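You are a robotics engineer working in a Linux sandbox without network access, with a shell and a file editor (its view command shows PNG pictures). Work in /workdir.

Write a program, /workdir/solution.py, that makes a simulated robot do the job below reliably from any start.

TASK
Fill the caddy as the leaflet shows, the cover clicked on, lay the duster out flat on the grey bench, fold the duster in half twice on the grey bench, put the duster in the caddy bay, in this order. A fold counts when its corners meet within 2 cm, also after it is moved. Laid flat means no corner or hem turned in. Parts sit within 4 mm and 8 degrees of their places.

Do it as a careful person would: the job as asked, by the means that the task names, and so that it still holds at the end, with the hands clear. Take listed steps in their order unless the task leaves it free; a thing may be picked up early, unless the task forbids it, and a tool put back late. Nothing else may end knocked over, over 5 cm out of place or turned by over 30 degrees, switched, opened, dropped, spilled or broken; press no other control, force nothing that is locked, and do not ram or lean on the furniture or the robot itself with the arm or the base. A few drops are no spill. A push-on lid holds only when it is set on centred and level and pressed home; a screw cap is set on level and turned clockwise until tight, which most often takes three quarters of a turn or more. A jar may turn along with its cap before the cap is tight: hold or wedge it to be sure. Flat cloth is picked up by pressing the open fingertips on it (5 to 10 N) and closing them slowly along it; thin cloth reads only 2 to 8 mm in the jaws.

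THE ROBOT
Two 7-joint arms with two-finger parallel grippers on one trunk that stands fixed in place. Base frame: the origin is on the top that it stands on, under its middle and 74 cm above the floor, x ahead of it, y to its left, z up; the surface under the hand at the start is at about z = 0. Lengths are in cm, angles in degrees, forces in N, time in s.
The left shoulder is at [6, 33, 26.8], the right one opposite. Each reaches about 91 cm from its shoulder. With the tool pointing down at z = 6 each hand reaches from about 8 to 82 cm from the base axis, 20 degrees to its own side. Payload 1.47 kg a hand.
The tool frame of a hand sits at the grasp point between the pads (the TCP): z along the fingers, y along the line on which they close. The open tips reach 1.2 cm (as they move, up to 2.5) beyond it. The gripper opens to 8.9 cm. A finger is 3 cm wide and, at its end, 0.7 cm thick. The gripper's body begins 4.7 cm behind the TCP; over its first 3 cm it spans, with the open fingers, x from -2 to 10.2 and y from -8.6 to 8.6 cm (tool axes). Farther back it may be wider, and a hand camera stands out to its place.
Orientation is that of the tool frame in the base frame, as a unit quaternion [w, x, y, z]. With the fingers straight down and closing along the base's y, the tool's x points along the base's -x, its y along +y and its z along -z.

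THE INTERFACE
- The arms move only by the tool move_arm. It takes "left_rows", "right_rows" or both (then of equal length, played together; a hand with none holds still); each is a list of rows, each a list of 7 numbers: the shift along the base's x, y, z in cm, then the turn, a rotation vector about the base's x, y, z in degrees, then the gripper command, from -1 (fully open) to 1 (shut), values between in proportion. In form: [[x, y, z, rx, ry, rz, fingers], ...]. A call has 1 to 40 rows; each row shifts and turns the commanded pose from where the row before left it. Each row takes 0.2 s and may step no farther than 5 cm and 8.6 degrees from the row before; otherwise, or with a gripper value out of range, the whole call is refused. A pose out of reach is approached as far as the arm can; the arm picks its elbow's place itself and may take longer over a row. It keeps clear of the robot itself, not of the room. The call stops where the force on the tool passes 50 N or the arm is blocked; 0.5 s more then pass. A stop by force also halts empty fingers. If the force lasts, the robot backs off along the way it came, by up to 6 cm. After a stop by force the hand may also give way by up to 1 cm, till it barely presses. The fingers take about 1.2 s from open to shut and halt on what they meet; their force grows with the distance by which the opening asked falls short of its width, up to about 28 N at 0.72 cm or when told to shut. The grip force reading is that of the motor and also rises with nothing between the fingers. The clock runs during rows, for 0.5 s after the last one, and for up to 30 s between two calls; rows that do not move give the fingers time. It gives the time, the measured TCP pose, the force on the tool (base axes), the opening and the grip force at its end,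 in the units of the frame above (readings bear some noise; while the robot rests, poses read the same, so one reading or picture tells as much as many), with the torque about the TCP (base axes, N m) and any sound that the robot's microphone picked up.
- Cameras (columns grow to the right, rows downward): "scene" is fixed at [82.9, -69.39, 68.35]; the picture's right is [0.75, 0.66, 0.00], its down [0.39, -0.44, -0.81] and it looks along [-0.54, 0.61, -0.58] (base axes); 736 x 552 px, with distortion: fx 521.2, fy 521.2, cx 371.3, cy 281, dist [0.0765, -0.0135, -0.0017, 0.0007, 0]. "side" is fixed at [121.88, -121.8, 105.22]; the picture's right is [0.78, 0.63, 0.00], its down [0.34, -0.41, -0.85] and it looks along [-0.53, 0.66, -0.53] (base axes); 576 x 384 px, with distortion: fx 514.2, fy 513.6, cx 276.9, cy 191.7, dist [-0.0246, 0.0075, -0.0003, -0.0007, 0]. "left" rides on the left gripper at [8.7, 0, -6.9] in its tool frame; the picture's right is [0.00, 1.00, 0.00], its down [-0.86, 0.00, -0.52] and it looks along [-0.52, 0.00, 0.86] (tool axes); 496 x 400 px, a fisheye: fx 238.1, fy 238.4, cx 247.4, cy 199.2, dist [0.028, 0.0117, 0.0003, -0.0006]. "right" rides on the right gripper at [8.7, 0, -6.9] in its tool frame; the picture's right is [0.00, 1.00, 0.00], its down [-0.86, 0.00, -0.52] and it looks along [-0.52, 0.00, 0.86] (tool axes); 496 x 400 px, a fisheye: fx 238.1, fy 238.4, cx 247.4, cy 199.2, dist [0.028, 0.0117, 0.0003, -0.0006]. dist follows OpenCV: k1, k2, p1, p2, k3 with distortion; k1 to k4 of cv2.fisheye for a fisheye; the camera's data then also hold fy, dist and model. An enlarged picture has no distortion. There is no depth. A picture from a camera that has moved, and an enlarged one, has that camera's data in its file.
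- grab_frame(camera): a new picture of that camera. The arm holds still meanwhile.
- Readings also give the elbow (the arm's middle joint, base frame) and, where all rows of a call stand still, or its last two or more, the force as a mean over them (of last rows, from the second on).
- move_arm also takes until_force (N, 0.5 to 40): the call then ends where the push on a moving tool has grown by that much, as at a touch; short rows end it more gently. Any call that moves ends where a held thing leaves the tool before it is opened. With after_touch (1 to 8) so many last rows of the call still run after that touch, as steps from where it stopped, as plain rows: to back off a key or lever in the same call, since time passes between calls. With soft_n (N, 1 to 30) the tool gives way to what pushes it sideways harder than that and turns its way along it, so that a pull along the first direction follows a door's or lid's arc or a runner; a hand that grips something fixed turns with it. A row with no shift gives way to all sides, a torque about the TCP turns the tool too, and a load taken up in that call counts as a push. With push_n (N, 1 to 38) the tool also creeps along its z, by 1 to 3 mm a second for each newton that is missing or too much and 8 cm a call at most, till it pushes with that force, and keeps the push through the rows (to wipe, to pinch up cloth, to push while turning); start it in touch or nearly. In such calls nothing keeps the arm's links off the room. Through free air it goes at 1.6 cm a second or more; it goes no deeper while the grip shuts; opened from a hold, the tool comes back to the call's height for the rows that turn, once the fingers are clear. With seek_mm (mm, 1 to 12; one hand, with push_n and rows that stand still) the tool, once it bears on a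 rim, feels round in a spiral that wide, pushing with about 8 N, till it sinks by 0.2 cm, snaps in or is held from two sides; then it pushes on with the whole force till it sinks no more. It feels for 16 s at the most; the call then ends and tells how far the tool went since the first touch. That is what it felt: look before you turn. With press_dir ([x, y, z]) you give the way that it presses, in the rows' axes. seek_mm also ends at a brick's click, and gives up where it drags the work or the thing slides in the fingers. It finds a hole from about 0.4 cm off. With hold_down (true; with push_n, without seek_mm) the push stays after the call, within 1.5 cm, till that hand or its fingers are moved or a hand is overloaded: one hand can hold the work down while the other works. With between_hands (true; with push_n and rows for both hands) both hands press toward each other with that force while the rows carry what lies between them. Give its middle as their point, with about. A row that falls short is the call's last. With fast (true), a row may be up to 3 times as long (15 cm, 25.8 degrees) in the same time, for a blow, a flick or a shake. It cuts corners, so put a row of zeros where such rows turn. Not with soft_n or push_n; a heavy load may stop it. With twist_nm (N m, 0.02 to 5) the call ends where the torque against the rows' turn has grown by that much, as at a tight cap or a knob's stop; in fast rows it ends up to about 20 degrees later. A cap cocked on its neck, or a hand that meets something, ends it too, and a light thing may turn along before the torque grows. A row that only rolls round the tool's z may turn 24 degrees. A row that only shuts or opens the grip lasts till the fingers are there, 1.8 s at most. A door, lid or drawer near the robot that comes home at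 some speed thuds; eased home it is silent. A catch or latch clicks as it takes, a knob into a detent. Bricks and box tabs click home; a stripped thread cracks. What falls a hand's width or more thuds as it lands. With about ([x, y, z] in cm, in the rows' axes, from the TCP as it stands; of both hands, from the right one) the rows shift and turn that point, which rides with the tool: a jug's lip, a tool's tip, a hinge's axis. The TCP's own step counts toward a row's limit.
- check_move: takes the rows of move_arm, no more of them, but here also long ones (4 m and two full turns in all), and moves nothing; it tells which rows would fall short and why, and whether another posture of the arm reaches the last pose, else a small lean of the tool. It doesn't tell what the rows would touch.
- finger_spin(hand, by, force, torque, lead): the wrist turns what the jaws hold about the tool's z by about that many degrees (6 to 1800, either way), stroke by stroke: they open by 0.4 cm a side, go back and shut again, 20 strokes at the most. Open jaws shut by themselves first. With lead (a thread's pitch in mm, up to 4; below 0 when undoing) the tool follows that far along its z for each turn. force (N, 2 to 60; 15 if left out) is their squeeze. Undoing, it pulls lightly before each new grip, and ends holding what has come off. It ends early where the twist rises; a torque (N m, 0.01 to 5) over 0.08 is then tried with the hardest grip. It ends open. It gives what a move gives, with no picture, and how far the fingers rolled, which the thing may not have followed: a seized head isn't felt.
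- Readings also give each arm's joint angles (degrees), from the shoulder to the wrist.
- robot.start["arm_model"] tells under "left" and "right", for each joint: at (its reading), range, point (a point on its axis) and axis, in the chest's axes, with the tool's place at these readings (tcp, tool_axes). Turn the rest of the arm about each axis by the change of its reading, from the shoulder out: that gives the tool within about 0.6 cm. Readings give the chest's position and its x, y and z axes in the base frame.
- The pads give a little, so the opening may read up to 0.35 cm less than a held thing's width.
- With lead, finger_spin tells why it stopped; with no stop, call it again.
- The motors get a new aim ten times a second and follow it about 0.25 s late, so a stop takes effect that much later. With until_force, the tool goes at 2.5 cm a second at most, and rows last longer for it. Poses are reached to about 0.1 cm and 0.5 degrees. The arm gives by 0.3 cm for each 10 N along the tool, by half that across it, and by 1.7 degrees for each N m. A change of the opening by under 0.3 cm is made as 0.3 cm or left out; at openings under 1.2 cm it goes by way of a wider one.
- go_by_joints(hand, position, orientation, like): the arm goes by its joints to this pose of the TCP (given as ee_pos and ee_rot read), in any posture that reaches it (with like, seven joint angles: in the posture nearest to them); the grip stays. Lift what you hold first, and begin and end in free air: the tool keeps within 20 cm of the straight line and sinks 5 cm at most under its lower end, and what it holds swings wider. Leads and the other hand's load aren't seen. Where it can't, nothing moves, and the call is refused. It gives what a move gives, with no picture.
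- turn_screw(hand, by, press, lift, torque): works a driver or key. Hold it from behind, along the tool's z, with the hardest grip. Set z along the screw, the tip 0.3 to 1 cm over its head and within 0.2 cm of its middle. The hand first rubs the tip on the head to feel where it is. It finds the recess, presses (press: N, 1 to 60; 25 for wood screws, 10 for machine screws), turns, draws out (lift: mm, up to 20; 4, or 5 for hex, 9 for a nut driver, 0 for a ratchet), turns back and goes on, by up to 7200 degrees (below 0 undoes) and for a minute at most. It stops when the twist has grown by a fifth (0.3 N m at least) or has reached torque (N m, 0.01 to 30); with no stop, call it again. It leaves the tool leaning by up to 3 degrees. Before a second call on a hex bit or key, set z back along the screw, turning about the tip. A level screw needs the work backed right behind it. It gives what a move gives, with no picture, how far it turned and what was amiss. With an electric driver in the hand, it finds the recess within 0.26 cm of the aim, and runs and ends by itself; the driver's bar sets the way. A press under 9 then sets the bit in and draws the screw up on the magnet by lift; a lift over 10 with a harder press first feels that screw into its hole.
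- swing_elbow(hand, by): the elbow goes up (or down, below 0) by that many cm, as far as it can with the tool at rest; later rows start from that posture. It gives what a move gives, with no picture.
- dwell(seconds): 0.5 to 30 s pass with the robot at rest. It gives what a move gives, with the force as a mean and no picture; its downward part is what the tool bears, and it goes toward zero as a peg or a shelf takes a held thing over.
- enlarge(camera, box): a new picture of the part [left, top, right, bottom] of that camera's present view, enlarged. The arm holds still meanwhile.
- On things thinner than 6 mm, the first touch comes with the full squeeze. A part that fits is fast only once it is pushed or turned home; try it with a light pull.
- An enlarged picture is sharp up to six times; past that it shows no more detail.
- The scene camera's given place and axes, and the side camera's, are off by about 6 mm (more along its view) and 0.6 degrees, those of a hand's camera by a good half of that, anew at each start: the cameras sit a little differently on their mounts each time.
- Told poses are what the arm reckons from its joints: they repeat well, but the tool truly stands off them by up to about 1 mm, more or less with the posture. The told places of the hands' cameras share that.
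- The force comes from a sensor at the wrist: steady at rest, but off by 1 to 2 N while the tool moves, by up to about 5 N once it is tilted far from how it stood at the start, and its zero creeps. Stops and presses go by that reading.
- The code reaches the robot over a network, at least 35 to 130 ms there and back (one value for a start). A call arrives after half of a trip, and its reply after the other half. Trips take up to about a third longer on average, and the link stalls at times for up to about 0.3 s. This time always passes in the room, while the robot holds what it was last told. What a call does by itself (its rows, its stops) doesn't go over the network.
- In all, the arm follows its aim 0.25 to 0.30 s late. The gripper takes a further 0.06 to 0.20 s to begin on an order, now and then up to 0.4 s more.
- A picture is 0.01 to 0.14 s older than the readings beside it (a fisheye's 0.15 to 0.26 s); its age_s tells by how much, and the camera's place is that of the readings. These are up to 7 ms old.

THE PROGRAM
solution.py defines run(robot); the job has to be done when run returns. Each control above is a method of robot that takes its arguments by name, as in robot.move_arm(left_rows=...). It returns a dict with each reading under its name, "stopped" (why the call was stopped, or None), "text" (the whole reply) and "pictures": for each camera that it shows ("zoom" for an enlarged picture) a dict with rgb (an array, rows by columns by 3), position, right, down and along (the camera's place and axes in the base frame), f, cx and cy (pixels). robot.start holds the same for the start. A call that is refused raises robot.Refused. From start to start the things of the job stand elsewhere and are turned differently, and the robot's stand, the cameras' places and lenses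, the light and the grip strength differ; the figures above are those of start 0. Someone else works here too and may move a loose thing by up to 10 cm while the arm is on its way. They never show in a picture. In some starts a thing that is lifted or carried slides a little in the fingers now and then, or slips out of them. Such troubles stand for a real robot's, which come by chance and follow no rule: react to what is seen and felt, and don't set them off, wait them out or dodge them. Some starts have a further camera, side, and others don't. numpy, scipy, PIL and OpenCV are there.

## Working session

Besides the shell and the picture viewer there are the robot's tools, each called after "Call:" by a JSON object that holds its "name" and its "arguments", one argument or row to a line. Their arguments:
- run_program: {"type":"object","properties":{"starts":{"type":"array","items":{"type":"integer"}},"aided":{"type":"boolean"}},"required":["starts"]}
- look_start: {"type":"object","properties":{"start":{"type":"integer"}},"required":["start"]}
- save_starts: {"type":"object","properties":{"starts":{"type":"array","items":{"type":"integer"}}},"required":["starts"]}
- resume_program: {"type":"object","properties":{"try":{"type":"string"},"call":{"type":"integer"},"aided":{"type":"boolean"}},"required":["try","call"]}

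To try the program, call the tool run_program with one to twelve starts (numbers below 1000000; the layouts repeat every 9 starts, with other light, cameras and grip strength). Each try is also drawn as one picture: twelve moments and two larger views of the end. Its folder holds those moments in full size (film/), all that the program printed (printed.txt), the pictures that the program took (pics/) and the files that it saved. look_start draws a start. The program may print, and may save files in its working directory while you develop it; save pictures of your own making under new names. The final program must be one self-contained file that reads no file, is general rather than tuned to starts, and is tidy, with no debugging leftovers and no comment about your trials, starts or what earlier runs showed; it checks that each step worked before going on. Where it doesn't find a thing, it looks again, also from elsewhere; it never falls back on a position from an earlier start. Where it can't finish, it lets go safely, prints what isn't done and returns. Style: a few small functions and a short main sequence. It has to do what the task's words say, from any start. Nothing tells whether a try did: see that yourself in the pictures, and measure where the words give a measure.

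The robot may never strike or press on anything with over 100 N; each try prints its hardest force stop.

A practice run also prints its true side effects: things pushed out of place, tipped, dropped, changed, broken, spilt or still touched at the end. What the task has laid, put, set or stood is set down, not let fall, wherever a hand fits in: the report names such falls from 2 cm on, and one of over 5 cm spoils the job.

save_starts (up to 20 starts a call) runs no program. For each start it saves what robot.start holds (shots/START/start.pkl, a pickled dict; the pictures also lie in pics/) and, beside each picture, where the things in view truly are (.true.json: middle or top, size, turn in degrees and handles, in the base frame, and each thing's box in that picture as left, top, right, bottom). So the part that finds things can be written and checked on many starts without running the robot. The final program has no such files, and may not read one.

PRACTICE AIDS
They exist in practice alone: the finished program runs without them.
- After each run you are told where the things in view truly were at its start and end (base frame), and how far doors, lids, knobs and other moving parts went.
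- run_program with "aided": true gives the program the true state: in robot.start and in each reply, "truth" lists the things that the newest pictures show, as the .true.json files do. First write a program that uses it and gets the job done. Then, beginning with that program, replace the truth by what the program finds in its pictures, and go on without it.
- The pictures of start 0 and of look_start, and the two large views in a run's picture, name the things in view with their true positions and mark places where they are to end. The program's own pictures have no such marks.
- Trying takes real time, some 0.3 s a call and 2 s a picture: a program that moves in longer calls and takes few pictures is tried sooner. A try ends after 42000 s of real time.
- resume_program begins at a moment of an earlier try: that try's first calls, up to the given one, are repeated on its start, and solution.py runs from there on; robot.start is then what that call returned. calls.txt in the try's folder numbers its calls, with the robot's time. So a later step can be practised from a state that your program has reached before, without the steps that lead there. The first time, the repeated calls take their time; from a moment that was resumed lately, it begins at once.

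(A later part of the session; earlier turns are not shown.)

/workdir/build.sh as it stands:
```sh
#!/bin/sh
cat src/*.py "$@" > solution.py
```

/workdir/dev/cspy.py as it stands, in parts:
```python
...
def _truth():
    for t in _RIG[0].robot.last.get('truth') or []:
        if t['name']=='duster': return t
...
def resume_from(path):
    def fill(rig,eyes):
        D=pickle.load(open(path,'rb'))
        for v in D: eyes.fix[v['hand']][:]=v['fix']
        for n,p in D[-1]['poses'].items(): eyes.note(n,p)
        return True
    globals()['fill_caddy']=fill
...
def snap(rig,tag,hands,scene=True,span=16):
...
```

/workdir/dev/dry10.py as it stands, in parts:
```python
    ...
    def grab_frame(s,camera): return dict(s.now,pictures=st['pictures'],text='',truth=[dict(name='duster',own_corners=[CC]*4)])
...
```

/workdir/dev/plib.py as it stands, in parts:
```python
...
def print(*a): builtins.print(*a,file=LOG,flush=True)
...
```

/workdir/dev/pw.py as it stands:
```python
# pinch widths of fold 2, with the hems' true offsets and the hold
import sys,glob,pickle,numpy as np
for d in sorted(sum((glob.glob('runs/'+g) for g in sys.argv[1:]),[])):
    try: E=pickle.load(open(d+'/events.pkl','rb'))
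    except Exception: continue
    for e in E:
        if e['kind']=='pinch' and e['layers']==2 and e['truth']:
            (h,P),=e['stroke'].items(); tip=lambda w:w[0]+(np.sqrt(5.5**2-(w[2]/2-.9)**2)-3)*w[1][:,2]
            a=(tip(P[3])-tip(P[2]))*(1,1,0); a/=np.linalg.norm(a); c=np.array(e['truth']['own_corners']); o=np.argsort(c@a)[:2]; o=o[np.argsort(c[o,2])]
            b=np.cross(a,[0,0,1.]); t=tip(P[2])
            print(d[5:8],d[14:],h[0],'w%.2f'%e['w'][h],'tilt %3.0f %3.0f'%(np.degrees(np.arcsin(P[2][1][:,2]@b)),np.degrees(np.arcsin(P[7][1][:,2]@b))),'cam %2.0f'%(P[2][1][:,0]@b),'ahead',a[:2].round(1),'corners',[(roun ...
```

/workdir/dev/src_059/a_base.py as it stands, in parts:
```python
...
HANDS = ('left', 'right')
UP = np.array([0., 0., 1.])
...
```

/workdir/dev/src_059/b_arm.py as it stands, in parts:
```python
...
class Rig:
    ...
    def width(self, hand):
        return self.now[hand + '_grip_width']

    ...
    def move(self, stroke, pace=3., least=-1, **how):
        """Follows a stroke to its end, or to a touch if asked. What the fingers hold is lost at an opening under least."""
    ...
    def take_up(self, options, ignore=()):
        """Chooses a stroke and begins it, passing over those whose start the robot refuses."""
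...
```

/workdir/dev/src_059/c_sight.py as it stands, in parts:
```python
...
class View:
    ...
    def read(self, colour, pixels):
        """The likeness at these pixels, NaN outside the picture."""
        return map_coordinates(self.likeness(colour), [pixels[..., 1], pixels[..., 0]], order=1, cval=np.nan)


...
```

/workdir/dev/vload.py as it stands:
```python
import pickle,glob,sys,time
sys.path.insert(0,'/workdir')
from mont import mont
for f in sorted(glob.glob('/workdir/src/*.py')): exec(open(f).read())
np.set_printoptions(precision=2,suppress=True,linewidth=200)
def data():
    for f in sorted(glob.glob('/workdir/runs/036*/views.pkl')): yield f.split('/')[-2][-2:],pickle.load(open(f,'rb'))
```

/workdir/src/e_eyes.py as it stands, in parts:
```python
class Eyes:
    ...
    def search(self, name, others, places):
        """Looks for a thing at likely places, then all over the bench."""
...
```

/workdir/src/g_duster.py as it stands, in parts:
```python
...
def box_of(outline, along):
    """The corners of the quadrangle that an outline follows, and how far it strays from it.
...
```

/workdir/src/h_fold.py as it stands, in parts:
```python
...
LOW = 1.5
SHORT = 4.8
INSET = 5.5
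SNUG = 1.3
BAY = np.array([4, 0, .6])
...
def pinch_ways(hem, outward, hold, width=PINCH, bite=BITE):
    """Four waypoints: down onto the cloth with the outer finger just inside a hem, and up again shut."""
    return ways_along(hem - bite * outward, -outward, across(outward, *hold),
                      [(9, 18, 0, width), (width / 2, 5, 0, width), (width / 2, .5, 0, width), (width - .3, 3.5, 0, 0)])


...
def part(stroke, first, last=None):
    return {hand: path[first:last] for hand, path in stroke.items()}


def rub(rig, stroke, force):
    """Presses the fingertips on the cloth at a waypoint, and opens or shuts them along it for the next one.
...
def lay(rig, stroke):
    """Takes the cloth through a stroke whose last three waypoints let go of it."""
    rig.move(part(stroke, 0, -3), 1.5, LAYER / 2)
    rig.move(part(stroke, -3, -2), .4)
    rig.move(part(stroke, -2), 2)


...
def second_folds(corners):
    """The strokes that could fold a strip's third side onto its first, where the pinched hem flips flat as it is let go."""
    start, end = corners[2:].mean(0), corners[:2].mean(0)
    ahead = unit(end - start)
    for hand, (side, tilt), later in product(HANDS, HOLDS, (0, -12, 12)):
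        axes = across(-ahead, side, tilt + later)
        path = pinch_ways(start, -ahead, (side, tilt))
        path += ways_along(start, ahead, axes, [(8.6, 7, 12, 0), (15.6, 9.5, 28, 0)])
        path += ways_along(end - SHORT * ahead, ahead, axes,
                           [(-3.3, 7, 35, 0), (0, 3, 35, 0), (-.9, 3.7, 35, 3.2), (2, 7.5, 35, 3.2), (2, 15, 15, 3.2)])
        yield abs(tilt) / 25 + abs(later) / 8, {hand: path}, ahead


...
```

```bash
cd /workdir && for s in 204 209 210 211; do echo == $s; grep -n -B3 -m2 -E "pinch missed|DID fold_again" runs/069_start$s/log.txt | cut -c1-190; done
```

```text
== 204
130-[820 #369] chose 0.00 ['left'] room [2.55]
131-[828 #373]   move_arm {'until_force': 3} l [ 37.52 -14.47   3.21] F[0.1 1.  3. ] w4.47 stopped in row 10 (left hand): the force on the tool changed
132-[830 #374]   move_arm {'push_n': 10, 'press_dir': [0, 0, -1]} l [ 37.86 -12.94   3.18] F[-0.4 -2.2  9.5] w0.6 
133:[838 #375] PRINT Setback (folding and stowing the duster): the pinch missed the cloth
--
136-[862 #388] chose 0.07 ['left'] room [3.05]
137-[869 #392]   move_arm {'until_force': 3} l [ 37.79 -13.86   3.22] F[0.4 1.2 3. ] w4.47 stopped in row 9 (left hand): the force on the tool changed 
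138-[872 #393]   move_arm {'push_n': 10, 'press_dir': [0, 0, -1]} l [ 38.04 -12.19   3.2 ] F[ 0.1 -1.8  9.9] w0.73 
139:[889 #401] DID fold_again
== 209
144-[877 #384] chose 0.48 ['left'] room [2.48]
145-[890 #391]   move_arm {'until_force': 3} l [27.18 -5.81  3.31] F[-0.2 -0.4  1.9] w4.48 stopped in row 10 (left hand): the force on the tool changed
146-[893 #392]   move_arm {'push_n': 10, 'press_dir': [0, 0, -1]} l [28.68 -4.85  3.22] F[-1.9 -2.   9.3] w0.59 
147:[901 #393] PRINT Setback (folding and stowing the duster): the pinch missed the cloth
--
150-[921 #404] chose 0.92 ['left'] room [2.36]
151-[934 #410]   move_arm {'until_force': 3} l [27.74 -5.85  3.24] F[-0.2 -0.1  2.5] w4.56 stopped in row 10 (left hand): the force on the tool changed
152-[937 #411]   move_arm {'push_n': 10, 'press_dir': [0, 0, -1]} l [29.26 -4.96  3.22] F[-1.9 -2.5  9.5] w0.64 
153:[944 #412] PRINT Setback (folding and stowing the duster): the pinch missed the cloth
== 210
158-[951 #421] chose 0.00 ['right'] room [6.08]
159-[966 #429]   move_arm {'until_force': 3} r [23.28 11.55  3.19] F[ 0.5 -0.3  2.5] w4.52 stopped in row 10 (right hand): the force on the tool change
160-[968 #430]   move_arm {'push_n': 10, 'press_dir': [0, 0, -1]} r [24.6  10.5   3.19] F[-1.2  2.2 10.1] w0.76 
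161:[986 #438] DID fold_again
== 211
116-[703 #319] chose 0.96 ['left'] room [3.5]
117-[709 #323]   move_arm {'until_force': 3} l [ 40.21 -11.81   3.42] F[ 0.6 -0.7  2.1] w4.56 stopped in row 9 (left hand): the force on the tool changed 
118-[712 #324]   move_arm {'push_n': 10, 'press_dir': [0, 0, -1]} l [ 40.35 -10.18   3.38] F[-0.3 -2.9  9.9] w0.71 
119:[729 #332] DID fold_again
--
240-[1204 #526] chose 0.48 ['left'] room [2.16]
241-[1209 #530]   move_arm {'until_force': 3} l [ 40.06 -11.76   3.25] F[ 0.7 -0.7  3.1] w4.51 stopped in row 9 (left hand): the force on the tool changed 
242-[1212 #531]   move_arm {'push_n': 10, 'press_dir': [0, 0, -1]} l [ 40.16 -10.03   3.32] F[ 0.5 -2.8  9.7] w0.97 
243:[1229 #539] DID fold_again
```

```bash
cd /workdir; python3 dev/pw.py '05*' '06[01]*' | awk '{print $1,$4}' | sort | awk '{a[$1]=a[$1]" "$2} END{for(k in a) print k,a[k]}' | sort | sed 's/w//g'
```

```text
050  0.82 0.84 0.84 0.85 0.85 0.92 0.96 0.96 1.01 1.04 1.08 1.16
055  0.76 0.83 0.84 0.84 0.84 0.92 0.96 0.99 1.01 1.03 1.18
056  0.81 0.92 0.92 0.93 0.99 1.04 1.04 1.08 1.08 1.16
057  0.83 0.83 0.87 0.87 0.88 0.90 1.00 1.03 1.04 1.04 1.04
058  0.79 0.84 0.84 0.85 0.87 0.89 0.89 0.93 0.97 1.01 1.04 1.08
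059  0.87 0.88 0.93 0.96 0.96 0.97 1.00 1.01 1.04 1.11 4.40 4.41
060  0.76 0.80 0.84 0.92 0.96 1.01 1.03 1.04 1.05 1.08
061  0.75 0.85 0.92 0.92 0.92 0.92 0.96 0.96 0.97 0.99 0.99 0.99 1.00 1.00 1.01 1.01 1.03 1.03 1.03 1.05 1.05 1.05 1.08 1.08 1.12
```

```bash
cd /workdir && cat dev/f1v.py | head -30; diff dev/src_059/h_fold.py src/h_fold.py | tail -n +81 | head -20; diff dev/src_059/b_arm.py src/b_arm.py | head -40; grep -n -E "pinch|rub" dev/s15.py dev/s16.py | cut -c1-200
```

```text
# python3 dev/f1v.py GLOBS KIND [cols w] : rectified views after each F1 (KIND 1), F2 (2) or carry (4)
exec(open('/workdir/dev/vload.py').read())
ims=[]; K=int(sys.argv[2])
for d in sum((sorted(glob.glob('/workdir/runs/'+g)) for g in sys.argv[1].split(',')),[]):
  D=pickle.load(open(d+'/views.pkl','rb')); E=pickle.load(open(d+'/events.pkl','rb'))
  for j,e in enumerate(E):
    if e['kind']!='lay' or [x for x in E[:j] if x['kind']=='pinch'][-1]['layers']!=K or (K==1 and len(e['stroke'])==1): continue
    i=next((i for i,v in enumerate(D) if 'outline' in v and v['n']>e['n']),None)
    if i is None: continue
    v=min(D[i-2:i+1],key=lambda v:v['pic']['along'][2]) if len(sys.argv)<6 else D[i-int(sys.argv[5])]
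    V=View(v['pic'],v['hand'],v['fix']); o=D[i]['outline']; c=middle(o); u=e['r'] if K<4 else heading(180); w=np.cross(u,UP); H,W=(10,18) if K==1 else (11,11)
    G=c+.8*UP+np.arange(-H,H,.07)[:,None,None]*u-np.arange(-W,W,.07)[None,:,None]*w; P=V.project(G).astype(np.float32)
    im=np.clip(cv2.remap(V.rgb,P[...,0],P[...,1],cv2.INTER_CUBIC)[...,::-1]*(135/np.median(V.rgb)),0,255).astype(np.uint8).copy()
    px=lambda q:(int((W-(q-c)@w)/.07),int((H+(q-c)@u)/.07))
    for t in D[i]['truth'] or []:
        if t['name']=='duster':
            for k,q in enumerate(t['own_corners']): cv2.circle(im,px(np.array(q)),3,(0,0,255),-1); cv2.putText(im,'%d:%.1f'%(k,q[2]),px(np.array(q)),0,.45,(200,0,0),1)
    cv2.putText(im,d[-3:]+' '+str(*e['par'].values())+' %.0f'%bearing(u),(5,15),0,.5,(0,255,0)); ims.append(im)
mont(ims,cols=min(len(ims),int(sys.argv[3]) if len(sys.argv)>3 else 3),w=int(sys.argv[4]) if len(sys.argv)>4 else 460)
dev/s15.py:12:    pinch(rig,stroke,2); rig.move(part(stroke,3,4)); c0=_corners(rig); R=np.argsort(-c0@way)[:2]; R=R[np.argsort(c0[R,2])]; u=np.cross(UP,way); c=c0
dev/s16.py:18:        lift = pinch_ways(hem, outward, hold, 8.5, bite)
```

```bash
cd /workdir && ./build.sh && python3 dev/f1v.py '069_start20[4789],069_start210,063_start200,063_start19[56]' 1 3 440
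```

```text
(no output)
```

View /tmp/m.png

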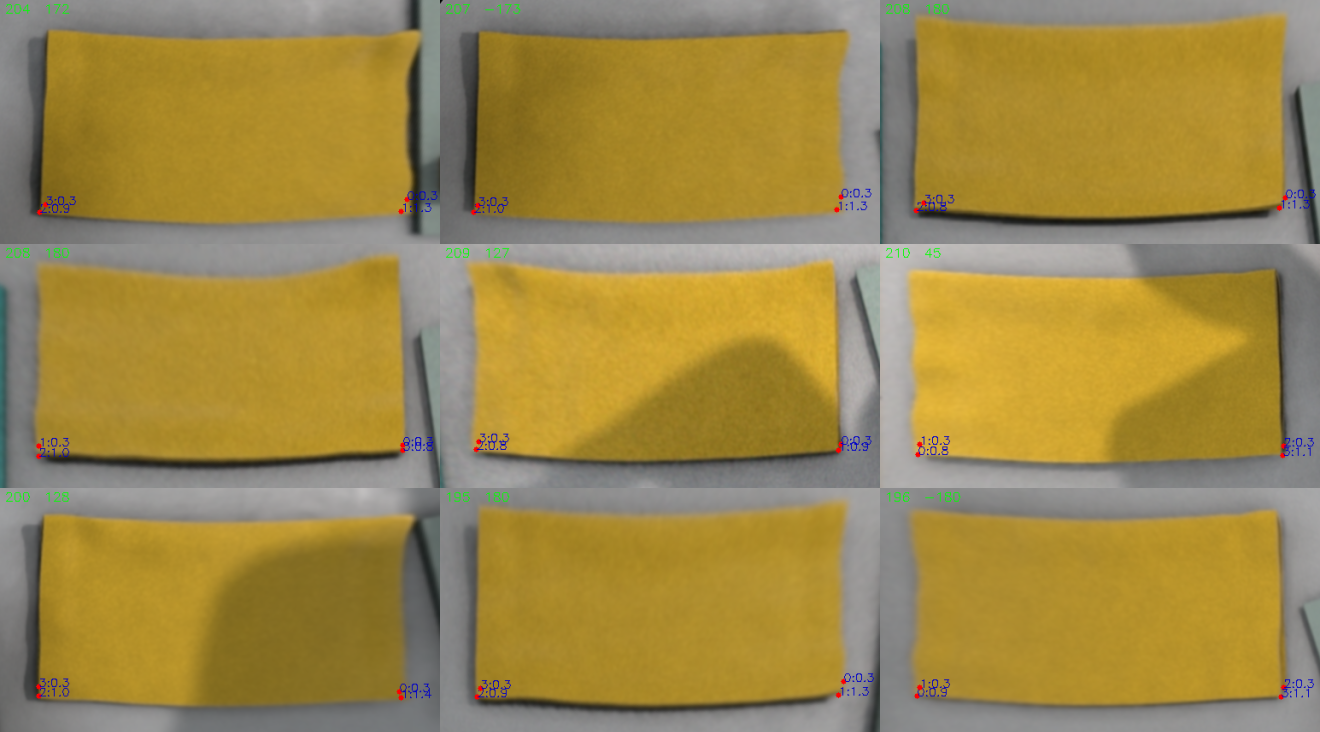

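```bash
cd /workdir && cat > dev/pw2.py <<'EOF'
import sys,glob,pickle,re,numpy as np
R=[]
for d in sorted(sum((glob.glob('runs/'+g) for g in sys.argv[1:]),[])):
    try: E=pickle.load(open(d+'/events.pkl','rb'))
    except Exception: continue
    L=open(d+'/log.txt').read()
    for i,e in enumerate(E):
        if e['kind']=='pinch' and e['layers']==2 and e['truth'] and len(e['stroke'])==1:
            (h,P),=e['stroke'].items(); tip=lambda w:w[0]+(np.sqrt(5.5**2-(w[2]/2-.9)**2)-3)*w[1][:,2]
            a=(tip(P[3])-tip(P[2]))*(1,1,0); a/=np.linalg.norm(a); b=np.cross(a,[0,0,1.]); t=tip(P[2])
            o=[x for x in E[:i] if x['kind']=='see' and x['outline'] is not None][-1]['outline']-t
            m=(abs(o@b)<1.5)&(o@a<0); bite=-(o[m]@a).mean()-P[2][2]/2
            c=np.array(e['truth']['own_corners']); k=np.argsort(c@a)[:2]; k=k[np.argsort(c[k,2])]
            w=e['w'][h]
            if w>3: w=float(re.search(r'#%d\].* w([0-9.]+)'%(e['n']-1),L).group(1))
            f1=[x for x in E[:i] if x['kind']=='pinch' and x['layers']==1][-1]
            R.append((int(d[5:8]),int(d[14:]),w,bite,(c[k[1]]-c[k[0]])@a,k[1]%2,np.mean(list(f1['w'].values())),e['pose'][h][0][2]))
R=np.array(R); np.set_printoptions(precision=2,suppress=True,linewidth=200)
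print('run start w bite top-short class w1'); print(R[np.argsort(R[:,2])][:16,:7])
for run in np.unique(R[:,0]): print(run,R[R[:,0]==run,2:7].mean(0),R[R[:,0]==run,2:7].std(0))
print(np.corrcoef(R[:,2:7].T)[0])
for cl in (0,1): print(cl,R[R[:,5]==cl,2].mean(),R[R[:,5]==cl,2].std(),(R[:,5]==cl).sum())
EOF
python3 dev/pw2.py '059*' '06[0-39]*'
```

```text
run start w bite top-short class w1
[[ 59.   145.     0.48   0.85   0.5    1.     0.45]
 [ 69.   208.     0.48   0.9    0.5    1.     0.43]
 [ 69.   208.     0.52   0.69  -0.08   1.     0.43]
 [ 69.   209.     0.59   0.91   0.23   1.     0.49]
 [ 69.   204.     0.6    0.92   0.47   1.     0.44]
 [ 69.   207.     0.63   0.92   0.35   1.     0.44]
 [ 69.   209.     0.64   0.8   -0.04   1.     0.49]
 [ 59.   142.     0.67   0.93   0.52   1.     0.48]
 [ 69.   211.     0.71   0.9    0.3    1.     0.44]
 [ 69.   204.     0.73   0.74   0.18   1.     0.44]
 [ 61.   170.     0.75   0.96  -0.1    0.     0.65]
 [ 60.   158.     0.76   0.96   0.59   1.     0.57]
 [ 62.   188.     0.76   0.94   0.41   1.     0.46]
 [ 69.   210.     0.76   0.93   0.07   1.     0.43]
 [ 63.   198.     0.76   0.88   0.5    1.     0.46]
 [ 63.   193.     0.8    0.85   0.2    0.     0.47]]
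59.0 [0.91 0.89 0.16 0.58 0.45] [0.17 0.05 0.45 0.49 0.02]
60.0 [0.95 0.94 0.67 0.6  0.54] [0.11 0.03 0.28 0.49 0.05]
61.0 [0.99 0.93 1.15 0.6  0.71] [0.08 0.03 0.49 0.49 0.1 ]
62.0 [0.9  0.9  0.14 0.58 0.46] [0.07 0.04 0.28 0.49 0.04]
63.0 [0.9  0.89 0.06 0.58 0.47] [0.08 0.02 0.34 0.49 0.04]
69.0 [0.79 0.88 0.1  0.78 0.45] [0.18 0.07 0.35 0.42 0.03]
[ 1.    0.27  0.21 -0.39  0.35]
0 0.9793939393939394 0.08506465968253456 33
1 0.8669642857142857 0.14849145770112193 56
```

```bash
cd /workdir && cp -r src dev/src_069 && python3 - <<'EOF'
import re,pickle
s=open('src/h_fold.py').read()
s=s.replace("SHORT = 4.8\nINSET = 5.5\n","DOUBLE_PINCH = 4.5, .9\n")
s=s.replace("path = pinch_ways(start, -ahead, (side, tilt))","path = pinch_ways(start, -ahead, (side, tilt), *DOUBLE_PINCH)")
s=s.replace("end - SHORT * ahead","end - (sum(DOUBLE_PINCH) - .6) * ahead")
open('src/h_fold.py','w').write(s)
for st in (204,207,208,209,210,211,212):
    E=pickle.load(open(f'runs/069_start{st}/events.pkl','rb')); print(st,[e['n'] for e in E if e['kind']=='lay' and len(e['stroke'])==2],[e['n'] for e in E if e['kind']=='pinch' and e['layers']==2], [x['n'] for e,x in zip(E,E[1:]) if e['kind']=='lay' and len(e['stroke'])==2])
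EOF
cat > dev/s19.py <<'EOF'

# ---- study: fold 2 pinch variants from a once-folded state; each run takes the next line of q.txt (first line: first run number)
import glob as _g
_Q=open('/workdir/q.txt').read().strip().split('\n')
_K=max(int(d.split('/')[-1][:3]) for d in _g.glob('/workdir/runs/[0-9]*'))-int(_Q[0])
V=dict(w=4.5,b=.9,force=10,k=0); V.update(eval('dict(%s)'%_Q[1+min(max(_K,0),len(_Q)-2)]))
resume_from('/workdir/runs/%s/views.pkl'%V['run']); DOUBLE_PINCH=V['w'],V['b']
def _corners(rig):
    for cam in ('scene',*HANDS):
        rig.robot.grab_frame(camera=cam)
        if _truth(): return np.array(_truth()['own_corners'])
def tend_duster(rig,eyes,folds):
    E=pickle.load(open('/workdir/runs/%s/events.pkl'%V['run'],'rb')); e,see=[(e,x) for e,x in zip(E,E[1:]) if e['kind']=='lay' and len(e['stroke'])==2][V['k']]
    u=e['r']; v=np.cross(u,UP); C=box_of(see['outline'],u)[0]; c=np.array(see['truth']['own_corners']); o=np.argsort(-c@v); R,L=(x[np.argsort(c[x,2])] for x in (o[:2],o[2:])); order=[*R,*L[::-1]]
    _,st,way=rig.take_up(second_folds(np.roll(C,1,0))); h,=st
    rig.move(part(st,1,2)); rub(rig,part(st,2),V['force']); w=rig.width(h); rig.move(part(st,3,4)); snap(rig,'up',[h]); rig.move(part(st,4,-3),1.5); snap(rig,'end',[h]); w2=rig.width(h); lay(rig,part(st,-3)); c=_corners(rig)
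    print(V,'w',w,w2,' '.join('%4.1f,%4.1f|'%((c[k]-c[order[0]])@u,(c[k]-c[order[0]])@v) for k in order[1:]),'MAX %.1f'%np.linalg.norm(c[:,None,:2]-c[:,:2],axis=2).max(),c[order,2])
    return True
EOF
cat > q.txt <<'EOF'
70
run='069_start208',w=5.3,b=.9
run='069_start208',w=4.5,b=1.4
run='069_start208',w=5.3,b=1.4
run='069_start208',w=6.2,b=.9
run='069_start208',w=4.5,b=.9,force=16
EOF
./build.sh dev/spy.py dev/cspy.py dev/s19.py
```

```text
204 [358] [375, 393] [369]
207 [347] [367, 389] [359]
208 [354, 612] [372, 391, 634] [366, 626]
209 [371] [393, 412] [384]
210 [409] [430] [421]
211 [302, 514] [324, 531] [319, 526]
212 [836] [853] [848]
```

```bash
cd /workdir && sed -n '352,357p;365,368p' runs/069_start208/calls.txt | cut -c1-110
```

```text
352 772.4 s move_arm
353 773.8 s move_arm
354 775.6 s move_arm
355 778.3 s go_by_joints
356 783.3 s go_by_joints
357 784.9 s move_arm
365 801.2 s go_by_joints
366 801.3 s enlarge
367 803.3 s go_by_joints
368 804.9 s move_arm
```

Call:
{"name": "resume_program", "arguments": {
  "try": "069_start208",
  "call": 366,
  "aided": true
}}

```text
start 208: the program ran to its end; ended at 827 s after 22 calls; force stops 0; side effects: none; picture: runs/070_start208/film.png
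truly, at the start (base frame, cm): pump bottle middle [30.6, -30.1, 6.6], turned 98.0 degrees; slim black marker middle [28.9, -18.2, 6.9], turned 98.0 degrees; slim orange marker middle [29.7, -23.7, 6.9], turned 98.0 degrees; red eraser middle [39.3, -19.8, 2.5], turned 98.0 degrees; pump cover middle [40.6, -29.8, 2.6], turned 98.0 degrees; duster middle [27.4, 2.8, 2.0], its own corners [[36.1, 7.5, 0.3], [35.7, -2.5, 0.4], [17.6, -3.1, 0.3], [26.1, 14.9, 0.6]], 29% lying open; grey bench top [12.6, -2.0, 0.0], turned -90.0 degrees; caddy bay top [37.6, 39.0, 0.6], turned 90.0 degrees; small parts board middle [34.8, -24.5, 1.9], turned 98.0 degrees; cleaning caddy middle [37.6, 35.0, 2.0], turned 90.0 degrees
truly, at the end (base frame, cm): pump bottle middle [30.7, 25.1, 6.3], turned 98.0 degrees; slim black marker middle [36.3, 22.8, 6.2], turned 105.0 degrees; slim orange marker middle [36.3, 27.1, 6.2], turned 95.0 degrees; red eraser middle [43.1, 25.1, 2.2], turned 0.0 degrees; pump cover middle [30.7, 25.1, 10.8], turned 82.0 degrees; duster middle [40.4, 10.1, 1.4], its own corners [[34.1, 8.5, 2.7], [33.3, 11.4, 4.2], [33.2, 18.0, 0.8], [33.8, 17.4, 0.3]], 26% lying open; grey bench top [12.6, -2.0, 0.0], turned -90.0 degrees; caddy bay top [37.6, 39.1, 0.6], turned 90.0 degrees; cleaning caddy middle [37.6, 35.1, 2.0], turned 90.0 degrees; small parts board middle [34.8, -24.5, 1.9], turned 98.0 degrees
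{'w': 5.3, 'b': 0.9, 'force': 10, 'k': 0, 'run': '069_start208'} w 1.04 0.88  0.6, 0.6|  0.5,-6.0| -0.4,-8.9| MAX 9.5 [0.3 0.8 4.2 2.7]
```

```bash
cd /workdir && cat dev/sv.py | head -5; python3 dev/sv.py '070*' '.*' left,right,scene 4 340
```

```text
# montage of snaps: sv.py RUNGLOB TAGPREFIX CAMS [cols] [w] [slice]
import sys,glob,pickle,cv2,numpy as np
sys.path.insert(0,'/workdir'); from mont import mont
a=sys.argv; ims=[]; cols=int(a[4]) if len(a)>4 else 8; w=int(a[5]) if len(a)>5 else 200
for d in sum((sorted(glob.glob('/workdir/runs/'+g)) for g in a[1].split(',')),[]):
```

Call:
{"name": "resume_program", "arguments": {
  "try": "069_start208",
  "call": 366,
  "aided": true
}}

```text
start 208: the program ran to its end; ended at 827 s after 22 calls; force stops 0; side effects: none; picture: runs/071_start208/film.png
truly, at the start (base frame, cm): pump bottle middle [30.6, -30.1, 6.6], turned 98.0 degrees; slim black marker middle [28.9, -18.2, 6.9], turned 98.0 degrees; slim orange marker middle [29.7, -23.7, 6.9], turned 98.0 degrees; red eraser middle [39.3, -19.8, 2.5], turned 98.0 degrees; pump cover middle [40.6, -29.8, 2.6], turned 98.0 degrees; duster middle [27.4, 2.8, 2.0], its own corners [[36.1, 7.5, 0.3], [35.7, -2.5, 0.4], [17.6, -3.1, 0.3], [26.1, 14.9, 0.6]], 29% lying open; grey bench top [12.6, -2.0, 0.0], turned -90.0 degrees; caddy bay top [37.6, 39.0, 0.6], turned 90.0 degrees; small parts board middle [34.8, -24.5, 1.9], turned 98.0 degrees; cleaning caddy middle [37.6, 35.0, 2.0], turned 90.0 degrees
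truly, at the end (base frame, cm): pump bottle middle [30.7, 25.1, 6.3], turned 98.0 degrees; slim black marker middle [36.3, 22.8, 6.2], turned 105.0 degrees; slim orange marker middle [36.3, 27.1, 6.2], turned 95.0 degrees; red eraser middle [43.1, 25.1, 2.2], turned 0.0 degrees; pump cover middle [30.7, 25.1, 10.8], turned 82.0 degrees; duster middle [39.7, 8.2, 1.3], its own corners [[30.3, 1.3, 0.3], [33.8, 13.0, 4.9], [33.2, 17.8, 0.8], [33.8, 17.2, 0.3]], 33% lying open; grey bench top [12.6, -2.0, 0.0], turned -90.0 degrees; caddy bay top [37.6, 39.1, 0.6], turned 90.0 degrees; cleaning caddy middle [37.6, 35.1, 2.0], turned 90.0 degrees; small parts board middle [34.8, -24.5, 1.9], turned 98.0 degrees
{'w': 4.5, 'b': 1.4, 'force': 10, 'k': 0, 'run': '069_start208'} w 0.64 0.48  0.6, 0.6| -0.0,-4.2|  3.4,-15.9| MAX 16.8 [0.3 0.8 4.9 0.3]
```

Call:
{"name": "resume_program", "arguments": {
  "try": "069_start208",
  "call": 366,
  "aided": true
}}

```text
start 208: the program ran to its end; ended at 826 s after 22 calls; force stops 0; side effects: none; picture: runs/072_start208/film.png
truly, at the start (base frame, cm): pump bottle middle [30.6, -30.1, 6.6], turned 98.0 degrees; slim black marker middle [28.9, -18.2, 6.9], turned 98.0 degrees; slim orange marker middle [29.7, -23.7, 6.9], turned 98.0 degrees; red eraser middle [39.3, -19.8, 2.5], turned 98.0 degrees; pump cover middle [40.6, -29.8, 2.6], turned 98.0 degrees; duster middle [27.4, 2.8, 2.0], its own corners [[36.1, 7.5, 0.3], [35.7, -2.5, 0.4], [17.6, -3.1, 0.3], [26.1, 14.9, 0.6]], 29% lying open; grey bench top [12.6, -2.0, 0.0], turned -90.0 degrees; caddy bay top [37.6, 39.0, 0.6], turned 90.0 degrees; small parts board middle [34.8, -24.5, 1.9], turned 98.0 degrees; cleaning caddy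 middle [37.6, 35.0, 2.0], turned 90.0 degrees
truly, at the end (base frame, cm): pump bottle middle [30.7, 25.1, 6.3], turned 98.0 degrees; slim black marker middle [36.3, 22.8, 6.2], turned 105.0 degrees; slim orange marker middle [36.3, 27.1, 6.2], turned 95.0 degrees; red eraser middle [43.1, 25.1, 2.2], turned 0.0 degrees; pump cover middle [30.7, 25.1, 10.8], turned 82.0 degrees; duster middle [40.3, 9.8, 1.4], its own corners [[34.0, 7.7, 2.6], [33.4, 9.1, 4.2], [33.1, 17.8, 0.8], [33.7, 17.2, 0.3]], 26% lying open; grey bench top [12.6, -2.0, 0.0], turned -90.0 degrees; caddy bay top [37.6, 39.1, 0.6], turned 90.0 degrees; cleaning caddy middle [37.6, 35.1, 2.0], turned 90.0 degrees; small parts board middle [34.8, -24.5, 1.9], turned 98.0 degrees
{'w': 5.3, 'b': 1.4, 'force': 10, 'k': 0, 'run': '069_start208'} w 1.04 0.92  0.6, 0.6|  0.3,-8.1| -0.4,-9.5| MAX 10.1 [0.3 0.8 4.2 2.6]
```

Call:
{"name": "resume_program", "arguments": {
  "try": "069_start208",
  "call": 366,
  "aided": true
}}

```text
start 208: the program ran to its end; ended at 828 s after 22 calls; force stops 0; side effects: none; picture: runs/073_start208/film.png
truly, at the start (base frame, cm): pump bottle middle [30.6, -30.1, 6.6], turned 98.0 degrees; slim black marker middle [28.9, -18.2, 6.9], turned 98.0 degrees; slim orange marker middle [29.7, -23.7, 6.9], turned 98.0 degrees; red eraser middle [39.3, -19.8, 2.5], turned 98.0 degrees; pump cover middle [40.6, -29.8, 2.6], turned 98.0 degrees; duster middle [27.4, 2.8, 2.0], its own corners [[36.1, 7.5, 0.3], [35.7, -2.5, 0.4], [17.6, -3.1, 0.3], [26.1, 14.9, 0.6]], 29% lying open; grey bench top [12.6, -2.0, 0.0], turned -90.0 degrees; caddy bay top [37.6, 39.0, 0.6], turned 90.0 degrees; small parts board middle [34.8, -24.5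, 1.9], turned 98.0 degrees; cleaning caddy middle [37.6, 35.0, 2.0], turned 90.0 degrees
truly, at the end (base frame, cm): pump bottle middle [30.7, 25.1, 6.3], turned 98.0 degrees; slim black marker middle [36.3, 22.8, 6.2], turned 105.0 degrees; slim orange marker middle [36.3, 27.1, 6.2], turned 95.0 degrees; red eraser middle [43.1, 25.1, 2.2], turned 0.0 degrees; pump cover middle [30.7, 25.1, 10.8], turned 82.0 degrees; duster middle [40.3, 9.6, 1.4], its own corners [[33.7, 7.6, 2.6], [33.2, 10.0, 3.9], [33.3, 17.9, 0.8], [33.8, 17.2, 0.3]], 27% lying open; grey bench top [12.6, -2.0, 0.0], turned -90.0 degrees; caddy bay top [37.6, 39.1, 0.6], turned 90.0 degrees; cleaning caddy middle [37.6, 35.1, 2.0], turned 90.0 degrees; small parts board middle [34.8, -24.5, 1.9], turned 98.0 degrees
{'w': 6.2, 'b': 0.9, 'force': 10, 'k': 0, 'run': '069_start208'} w 1.16 1.08  0.5, 0.7|  0.6,-7.2|  0.0,-9.6| MAX 10.3 [0.3 0.8 3.9 2.6]
```

Call:
{"name": "resume_program", "arguments": {
  "try": "069_start208",
  "call": 366,
  "aided": true
}}

```text
start 208: the program ran to its end; ended at 826 s after 22 calls; force stops 0; side effects: none; picture: runs/074_start208/film.png
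truly, at the start (base frame, cm): pump bottle middle [30.6, -30.1, 6.6], turned 98.0 degrees; slim black marker middle [28.9, -18.2, 6.9], turned 98.0 degrees; slim orange marker middle [29.7, -23.7, 6.9], turned 98.0 degrees; red eraser middle [39.3, -19.8, 2.5], turned 98.0 degrees; pump cover middle [40.6, -29.8, 2.6], turned 98.0 degrees; duster middle [27.4, 2.8, 2.0], its own corners [[36.1, 7.5, 0.3], [35.7, -2.5, 0.4], [17.6, -3.1, 0.3], [26.1, 14.9, 0.6]], 29% lying open; grey bench top [12.6, -2.0, 0.0], turned -90.0 degrees; caddy bay top [37.6, 39.0, 0.6], turned 90.0 degrees; small parts board middle [34.8, -24.5, 1.9], turned 98.0 degrees; cleaning caddy middle [37.6, 35.0, 2.0], turned 90.0 degrees
truly, at the end (base frame, cm): pump bottle middle [30.7, 25.1, 6.3], turned 98.0 degrees; slim black marker middle [36.3, 22.8, 6.2], turned 105.0 degrees; slim orange marker middle [36.3, 27.1, 6.2], turned 95.0 degrees; red eraser middle [43.1, 25.1, 2.2], turned 0.0 degrees; pump cover middle [30.7, 25.1, 10.8], turned 82.0 degrees; duster middle [39.6, 8.4, 1.3], its own corners [[30.5, 0.8, 0.3], [34.0, 10.3, 2.8], [33.2, 18.3, 0.9], [33.8, 17.6, 0.3]], 33% lying open; grey bench top [12.6, -2.0, 0.0], turned -90.0 degrees; caddy bay top [37.6, 39.1, 0.6], turned 90.0 degrees; cleaning caddy middle [37.6, 35.1, 2.0], turned 90.0 degrees; small parts board middle [34.8, -24.5, 1.9], turned 98.0 degrees
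{'w': 4.5, 'b': 0.9, 'force': 16, 'k': 0, 'run': '069_start208'} w 0.64 0.48  0.6, 0.7| -0.2,-7.3|  3.2,-16.8| MAX 17.7 [0.3 0.9 2.8 0.3]
```

```bash
cd /workdir && python3 dev/sv.py '070*,071*,073*' '.*' left,scene 4 340
```

```text
(no output)
```

View /tmp/m.png

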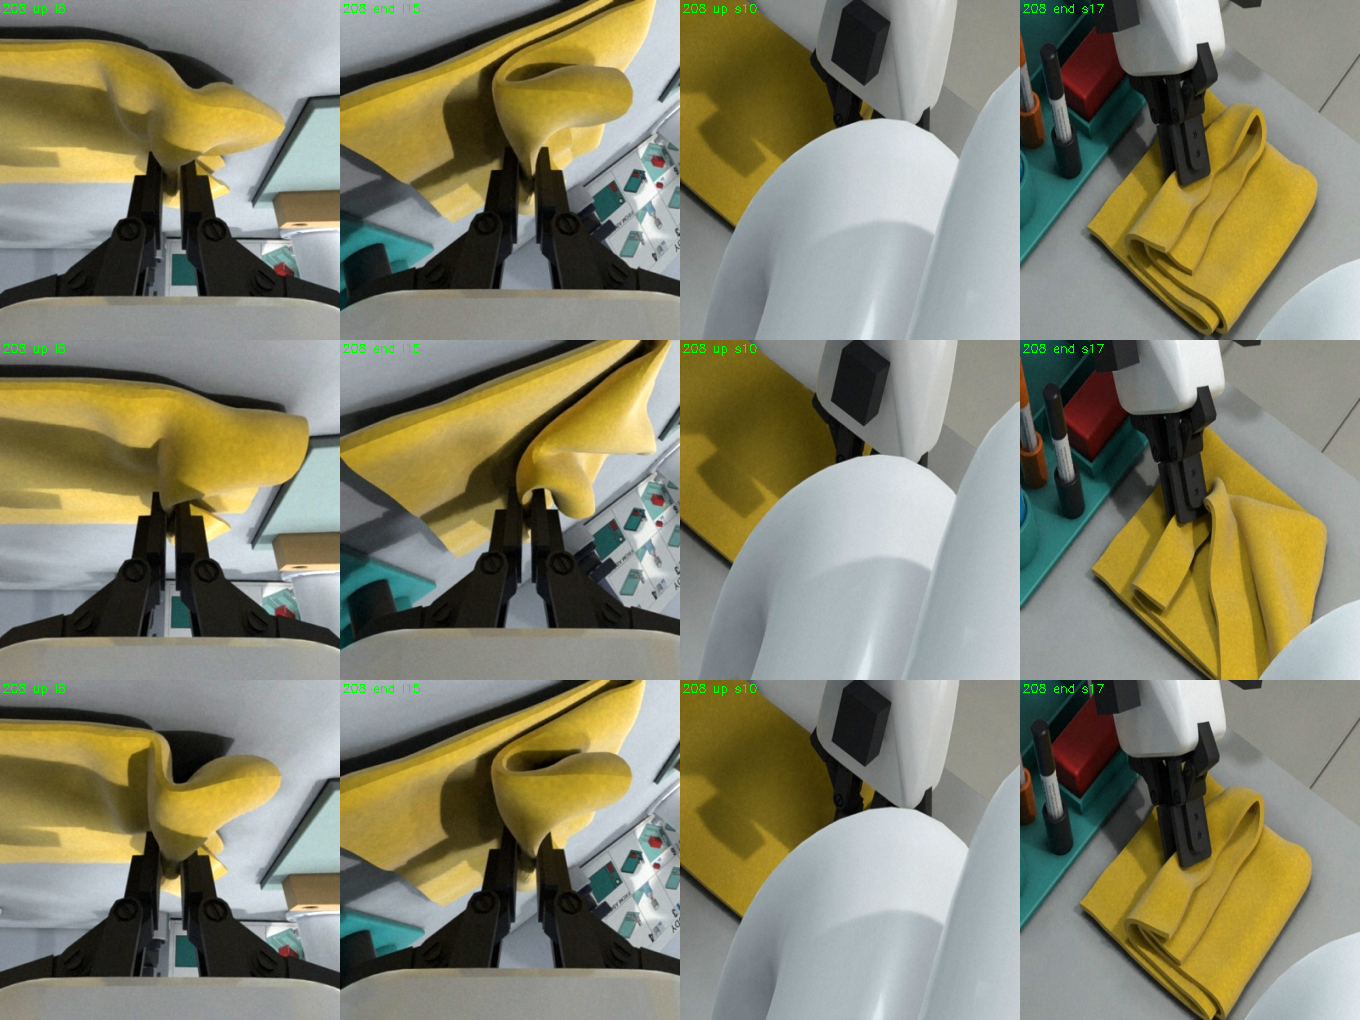

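```bash
cd /workdir && cat > q.txt <<'EOF'
75
run='069_start208',w=5.3,b=.4
run='069_start208',w=4.9,b=.6
run='069_start208',w=5.8,b=.3
run='069_start208',w=4.5,b=.3
EOF
```

```text
(no output)
```

Call:
{"name": "resume_program", "arguments": {
  "try": "069_start208",
  "call": 366,
  "aided": true
}}

```text
start 208: the program ran to its end; ended at 827 s after 22 calls; force stops 0; side effects: none; picture: runs/075_start208/film.png
truly, at the start (base frame, cm): pump bottle middle [30.6, -30.1, 6.6], turned 98.0 degrees; slim black marker middle [28.9, -18.2, 6.9], turned 98.0 degrees; slim orange marker middle [29.7, -23.7, 6.9], turned 98.0 degrees; red eraser middle [39.3, -19.8, 2.5], turned 98.0 degrees; pump cover middle [40.6, -29.8, 2.6], turned 98.0 degrees; duster middle [27.4, 2.8, 2.0], its own corners [[36.1, 7.5, 0.3], [35.7, -2.5, 0.4], [17.6, -3.1, 0.3], [26.1, 14.9, 0.6]], 29% lying open; grey bench top [12.6, -2.0, 0.0], turned -90.0 degrees; caddy bay top [37.6, 39.0, 0.6], turned 90.0 degrees; small parts board middle [34.8, -24.5, 1.9], turned 98.0 degrees; cleaning caddy middle [37.6, 35.0, 2.0], turned 90.0 degrees
truly, at the end (base frame, cm): pump bottle middle [30.7, 25.1, 6.3], turned 98.0 degrees; slim black marker middle [36.3, 22.8, 6.2], turned 105.0 degrees; slim orange marker middle [36.3, 27.1, 6.2], turned 95.0 degrees; red eraser middle [43.1, 25.1, 2.2], turned 0.0 degrees; pump cover middle [30.7, 25.1, 10.8], turned 82.0 degrees; duster middle [40.4, 10.7, 1.2], its own corners [[33.9, 16.8, 2.3], [33.5, 18.5, 1.3], [33.3, 18.1, 0.8], [33.9, 17.5, 0.3]], 27% lying open; grey bench top [12.6, -2.0, 0.0], turned -90.0 degrees; caddy bay top [37.6, 39.1, 0.6], turned 90.0 degrees; cleaning caddy middle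 [37.6, 35.1, 2.0], turned 90.0 degrees; small parts board middle [34.8, -24.5, 1.9], turned 98.0 degrees
{'w': 5.3, 'b': 0.4, 'force': 10, 'k': 0, 'run': '069_start208'} w 0.88 0.76  0.6, 0.6|  0.4, 1.0| -0.0,-0.7| MAX 1.7 [0.3 0.8 1.3 2.3]
```

Call:
{"name": "resume_program", "arguments": {
  "try": "069_start208",
  "call": 366,
  "aided": true
}}

```text
start 208: the program ran to its end; ended at 826 s after 22 calls; force stops 0; side effects: none; picture: runs/076_start208/film.png
truly, at the start (base frame, cm): pump bottle middle [30.6, -30.1, 6.6], turned 98.0 degrees; slim black marker middle [28.9, -18.2, 6.9], turned 98.0 degrees; slim orange marker middle [29.7, -23.7, 6.9], turned 98.0 degrees; red eraser middle [39.3, -19.8, 2.5], turned 98.0 degrees; pump cover middle [40.6, -29.8, 2.6], turned 98.0 degrees; duster middle [27.4, 2.8, 2.0], its own corners [[36.1, 7.5, 0.3], [35.7, -2.5, 0.4], [17.6, -3.1, 0.3], [26.1, 14.9, 0.6]], 29% lying open; grey bench top [12.6, -2.0, 0.0], turned -90.0 degrees; caddy bay top [37.6, 39.0, 0.6], turned 90.0 degrees; small parts board middle [34.8, -24.5, 1.9], turned 98.0 degrees; cleaning caddy middle [37.6, 35.0, 2.0], turned 90.0 degrees
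truly, at the end (base frame, cm): pump bottle middle [30.7, 25.1, 6.3], turned 98.0 degrees; slim black marker middle [36.3, 22.8, 6.2], turned 105.0 degrees; slim orange marker middle [36.3, 27.1, 6.2], turned 95.0 degrees; red eraser middle [43.1, 25.1, 2.2], turned 0.0 degrees; pump cover middle [30.7, 25.1, 10.8], turned 82.0 degrees; duster middle [40.4, 10.7, 1.2], its own corners [[34.0, 16.9, 2.3], [33.7, 18.6, 1.2], [33.2, 18.1, 0.8], [33.8, 17.4, 0.3]], 27% lying open; grey bench top [12.6, -2.0, 0.0], turned -90.0 degrees; caddy bay top [37.6, 39.1, 0.6], turned 90.0 degrees; cleaning caddy middle [37.6, 35.1, 2.0], turned 90.0 degrees; small parts board middle [34.8, -24.5, 1.9], turned 98.0 degrees
{'w': 4.9, 'b': 0.6, 'force': 10, 'k': 0, 'run': '069_start208'} w 0.84 0.76  0.6, 0.7|  0.1, 1.2| -0.2,-0.5| MAX 1.7 [0.3 0.8 1.2 2.3]
```

Call:
{"name": "resume_program", "arguments": {
  "try": "069_start208",
  "call": 366,
  "aided": true
}}

```text
start 208: the program ran to its end; ended at 827 s after 22 calls; force stops 0; side effects: none; picture: runs/077_start208/film.png
truly, at the start (base frame, cm): pump bottle middle [30.6, -30.1, 6.6], turned 98.0 degrees; slim black marker middle [28.9, -18.2, 6.9], turned 98.0 degrees; slim orange marker middle [29.7, -23.7, 6.9], turned 98.0 degrees; red eraser middle [39.3, -19.8, 2.5], turned 98.0 degrees; pump cover middle [40.6, -29.8, 2.6], turned 98.0 degrees; duster middle [27.4, 2.8, 2.0], its own corners [[36.1, 7.5, 0.3], [35.7, -2.5, 0.4], [17.6, -3.1, 0.3], [26.1, 14.9, 0.6]], 29% lying open; grey bench top [12.6, -2.0, 0.0], turned -90.0 degrees; caddy bay top [37.6, 39.0, 0.6], turned 90.0 degrees; small parts board middle [34.8, -24.5, 1.9], turned 98.0 degrees; cleaning caddy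 middle [37.6, 35.0, 2.0], turned 90.0 degrees
truly, at the end (base frame, cm): pump bottle middle [30.7, 25.1, 6.3], turned 98.0 degrees; slim black marker middle [36.3, 22.8, 6.2], turned 105.0 degrees; slim orange marker middle [36.3, 27.1, 6.2], turned 95.0 degrees; red eraser middle [43.1, 25.1, 2.2], turned 0.0 degrees; pump cover middle [30.7, 25.1, 10.8], turned 82.0 degrees; duster middle [40.5, 11.0, 1.3], its own corners [[34.0, 17.7, 2.1], [34.4, 19.6, 1.0], [33.2, 17.8, 0.8], [33.8, 17.2, 0.3]], 27% lying open; grey bench top [12.6, -2.0, 0.0], turned -90.0 degrees; caddy bay top [37.6, 39.1, 0.6], turned 90.0 degrees; cleaning caddy middle [37.6, 35.1, 2.0], turned 90.0 degrees; small parts board middle [34.8, -24.5, 1.9], turned 98.0 degrees
{'w': 5.8, 'b': 0.3, 'force': 10, 'k': 0, 'run': '069_start208'} w 0.99 0.92  0.6, 0.6| -0.6, 2.4| -0.2, 0.5| MAX 2.5 [0.3 0.8 1.  2.1]
```

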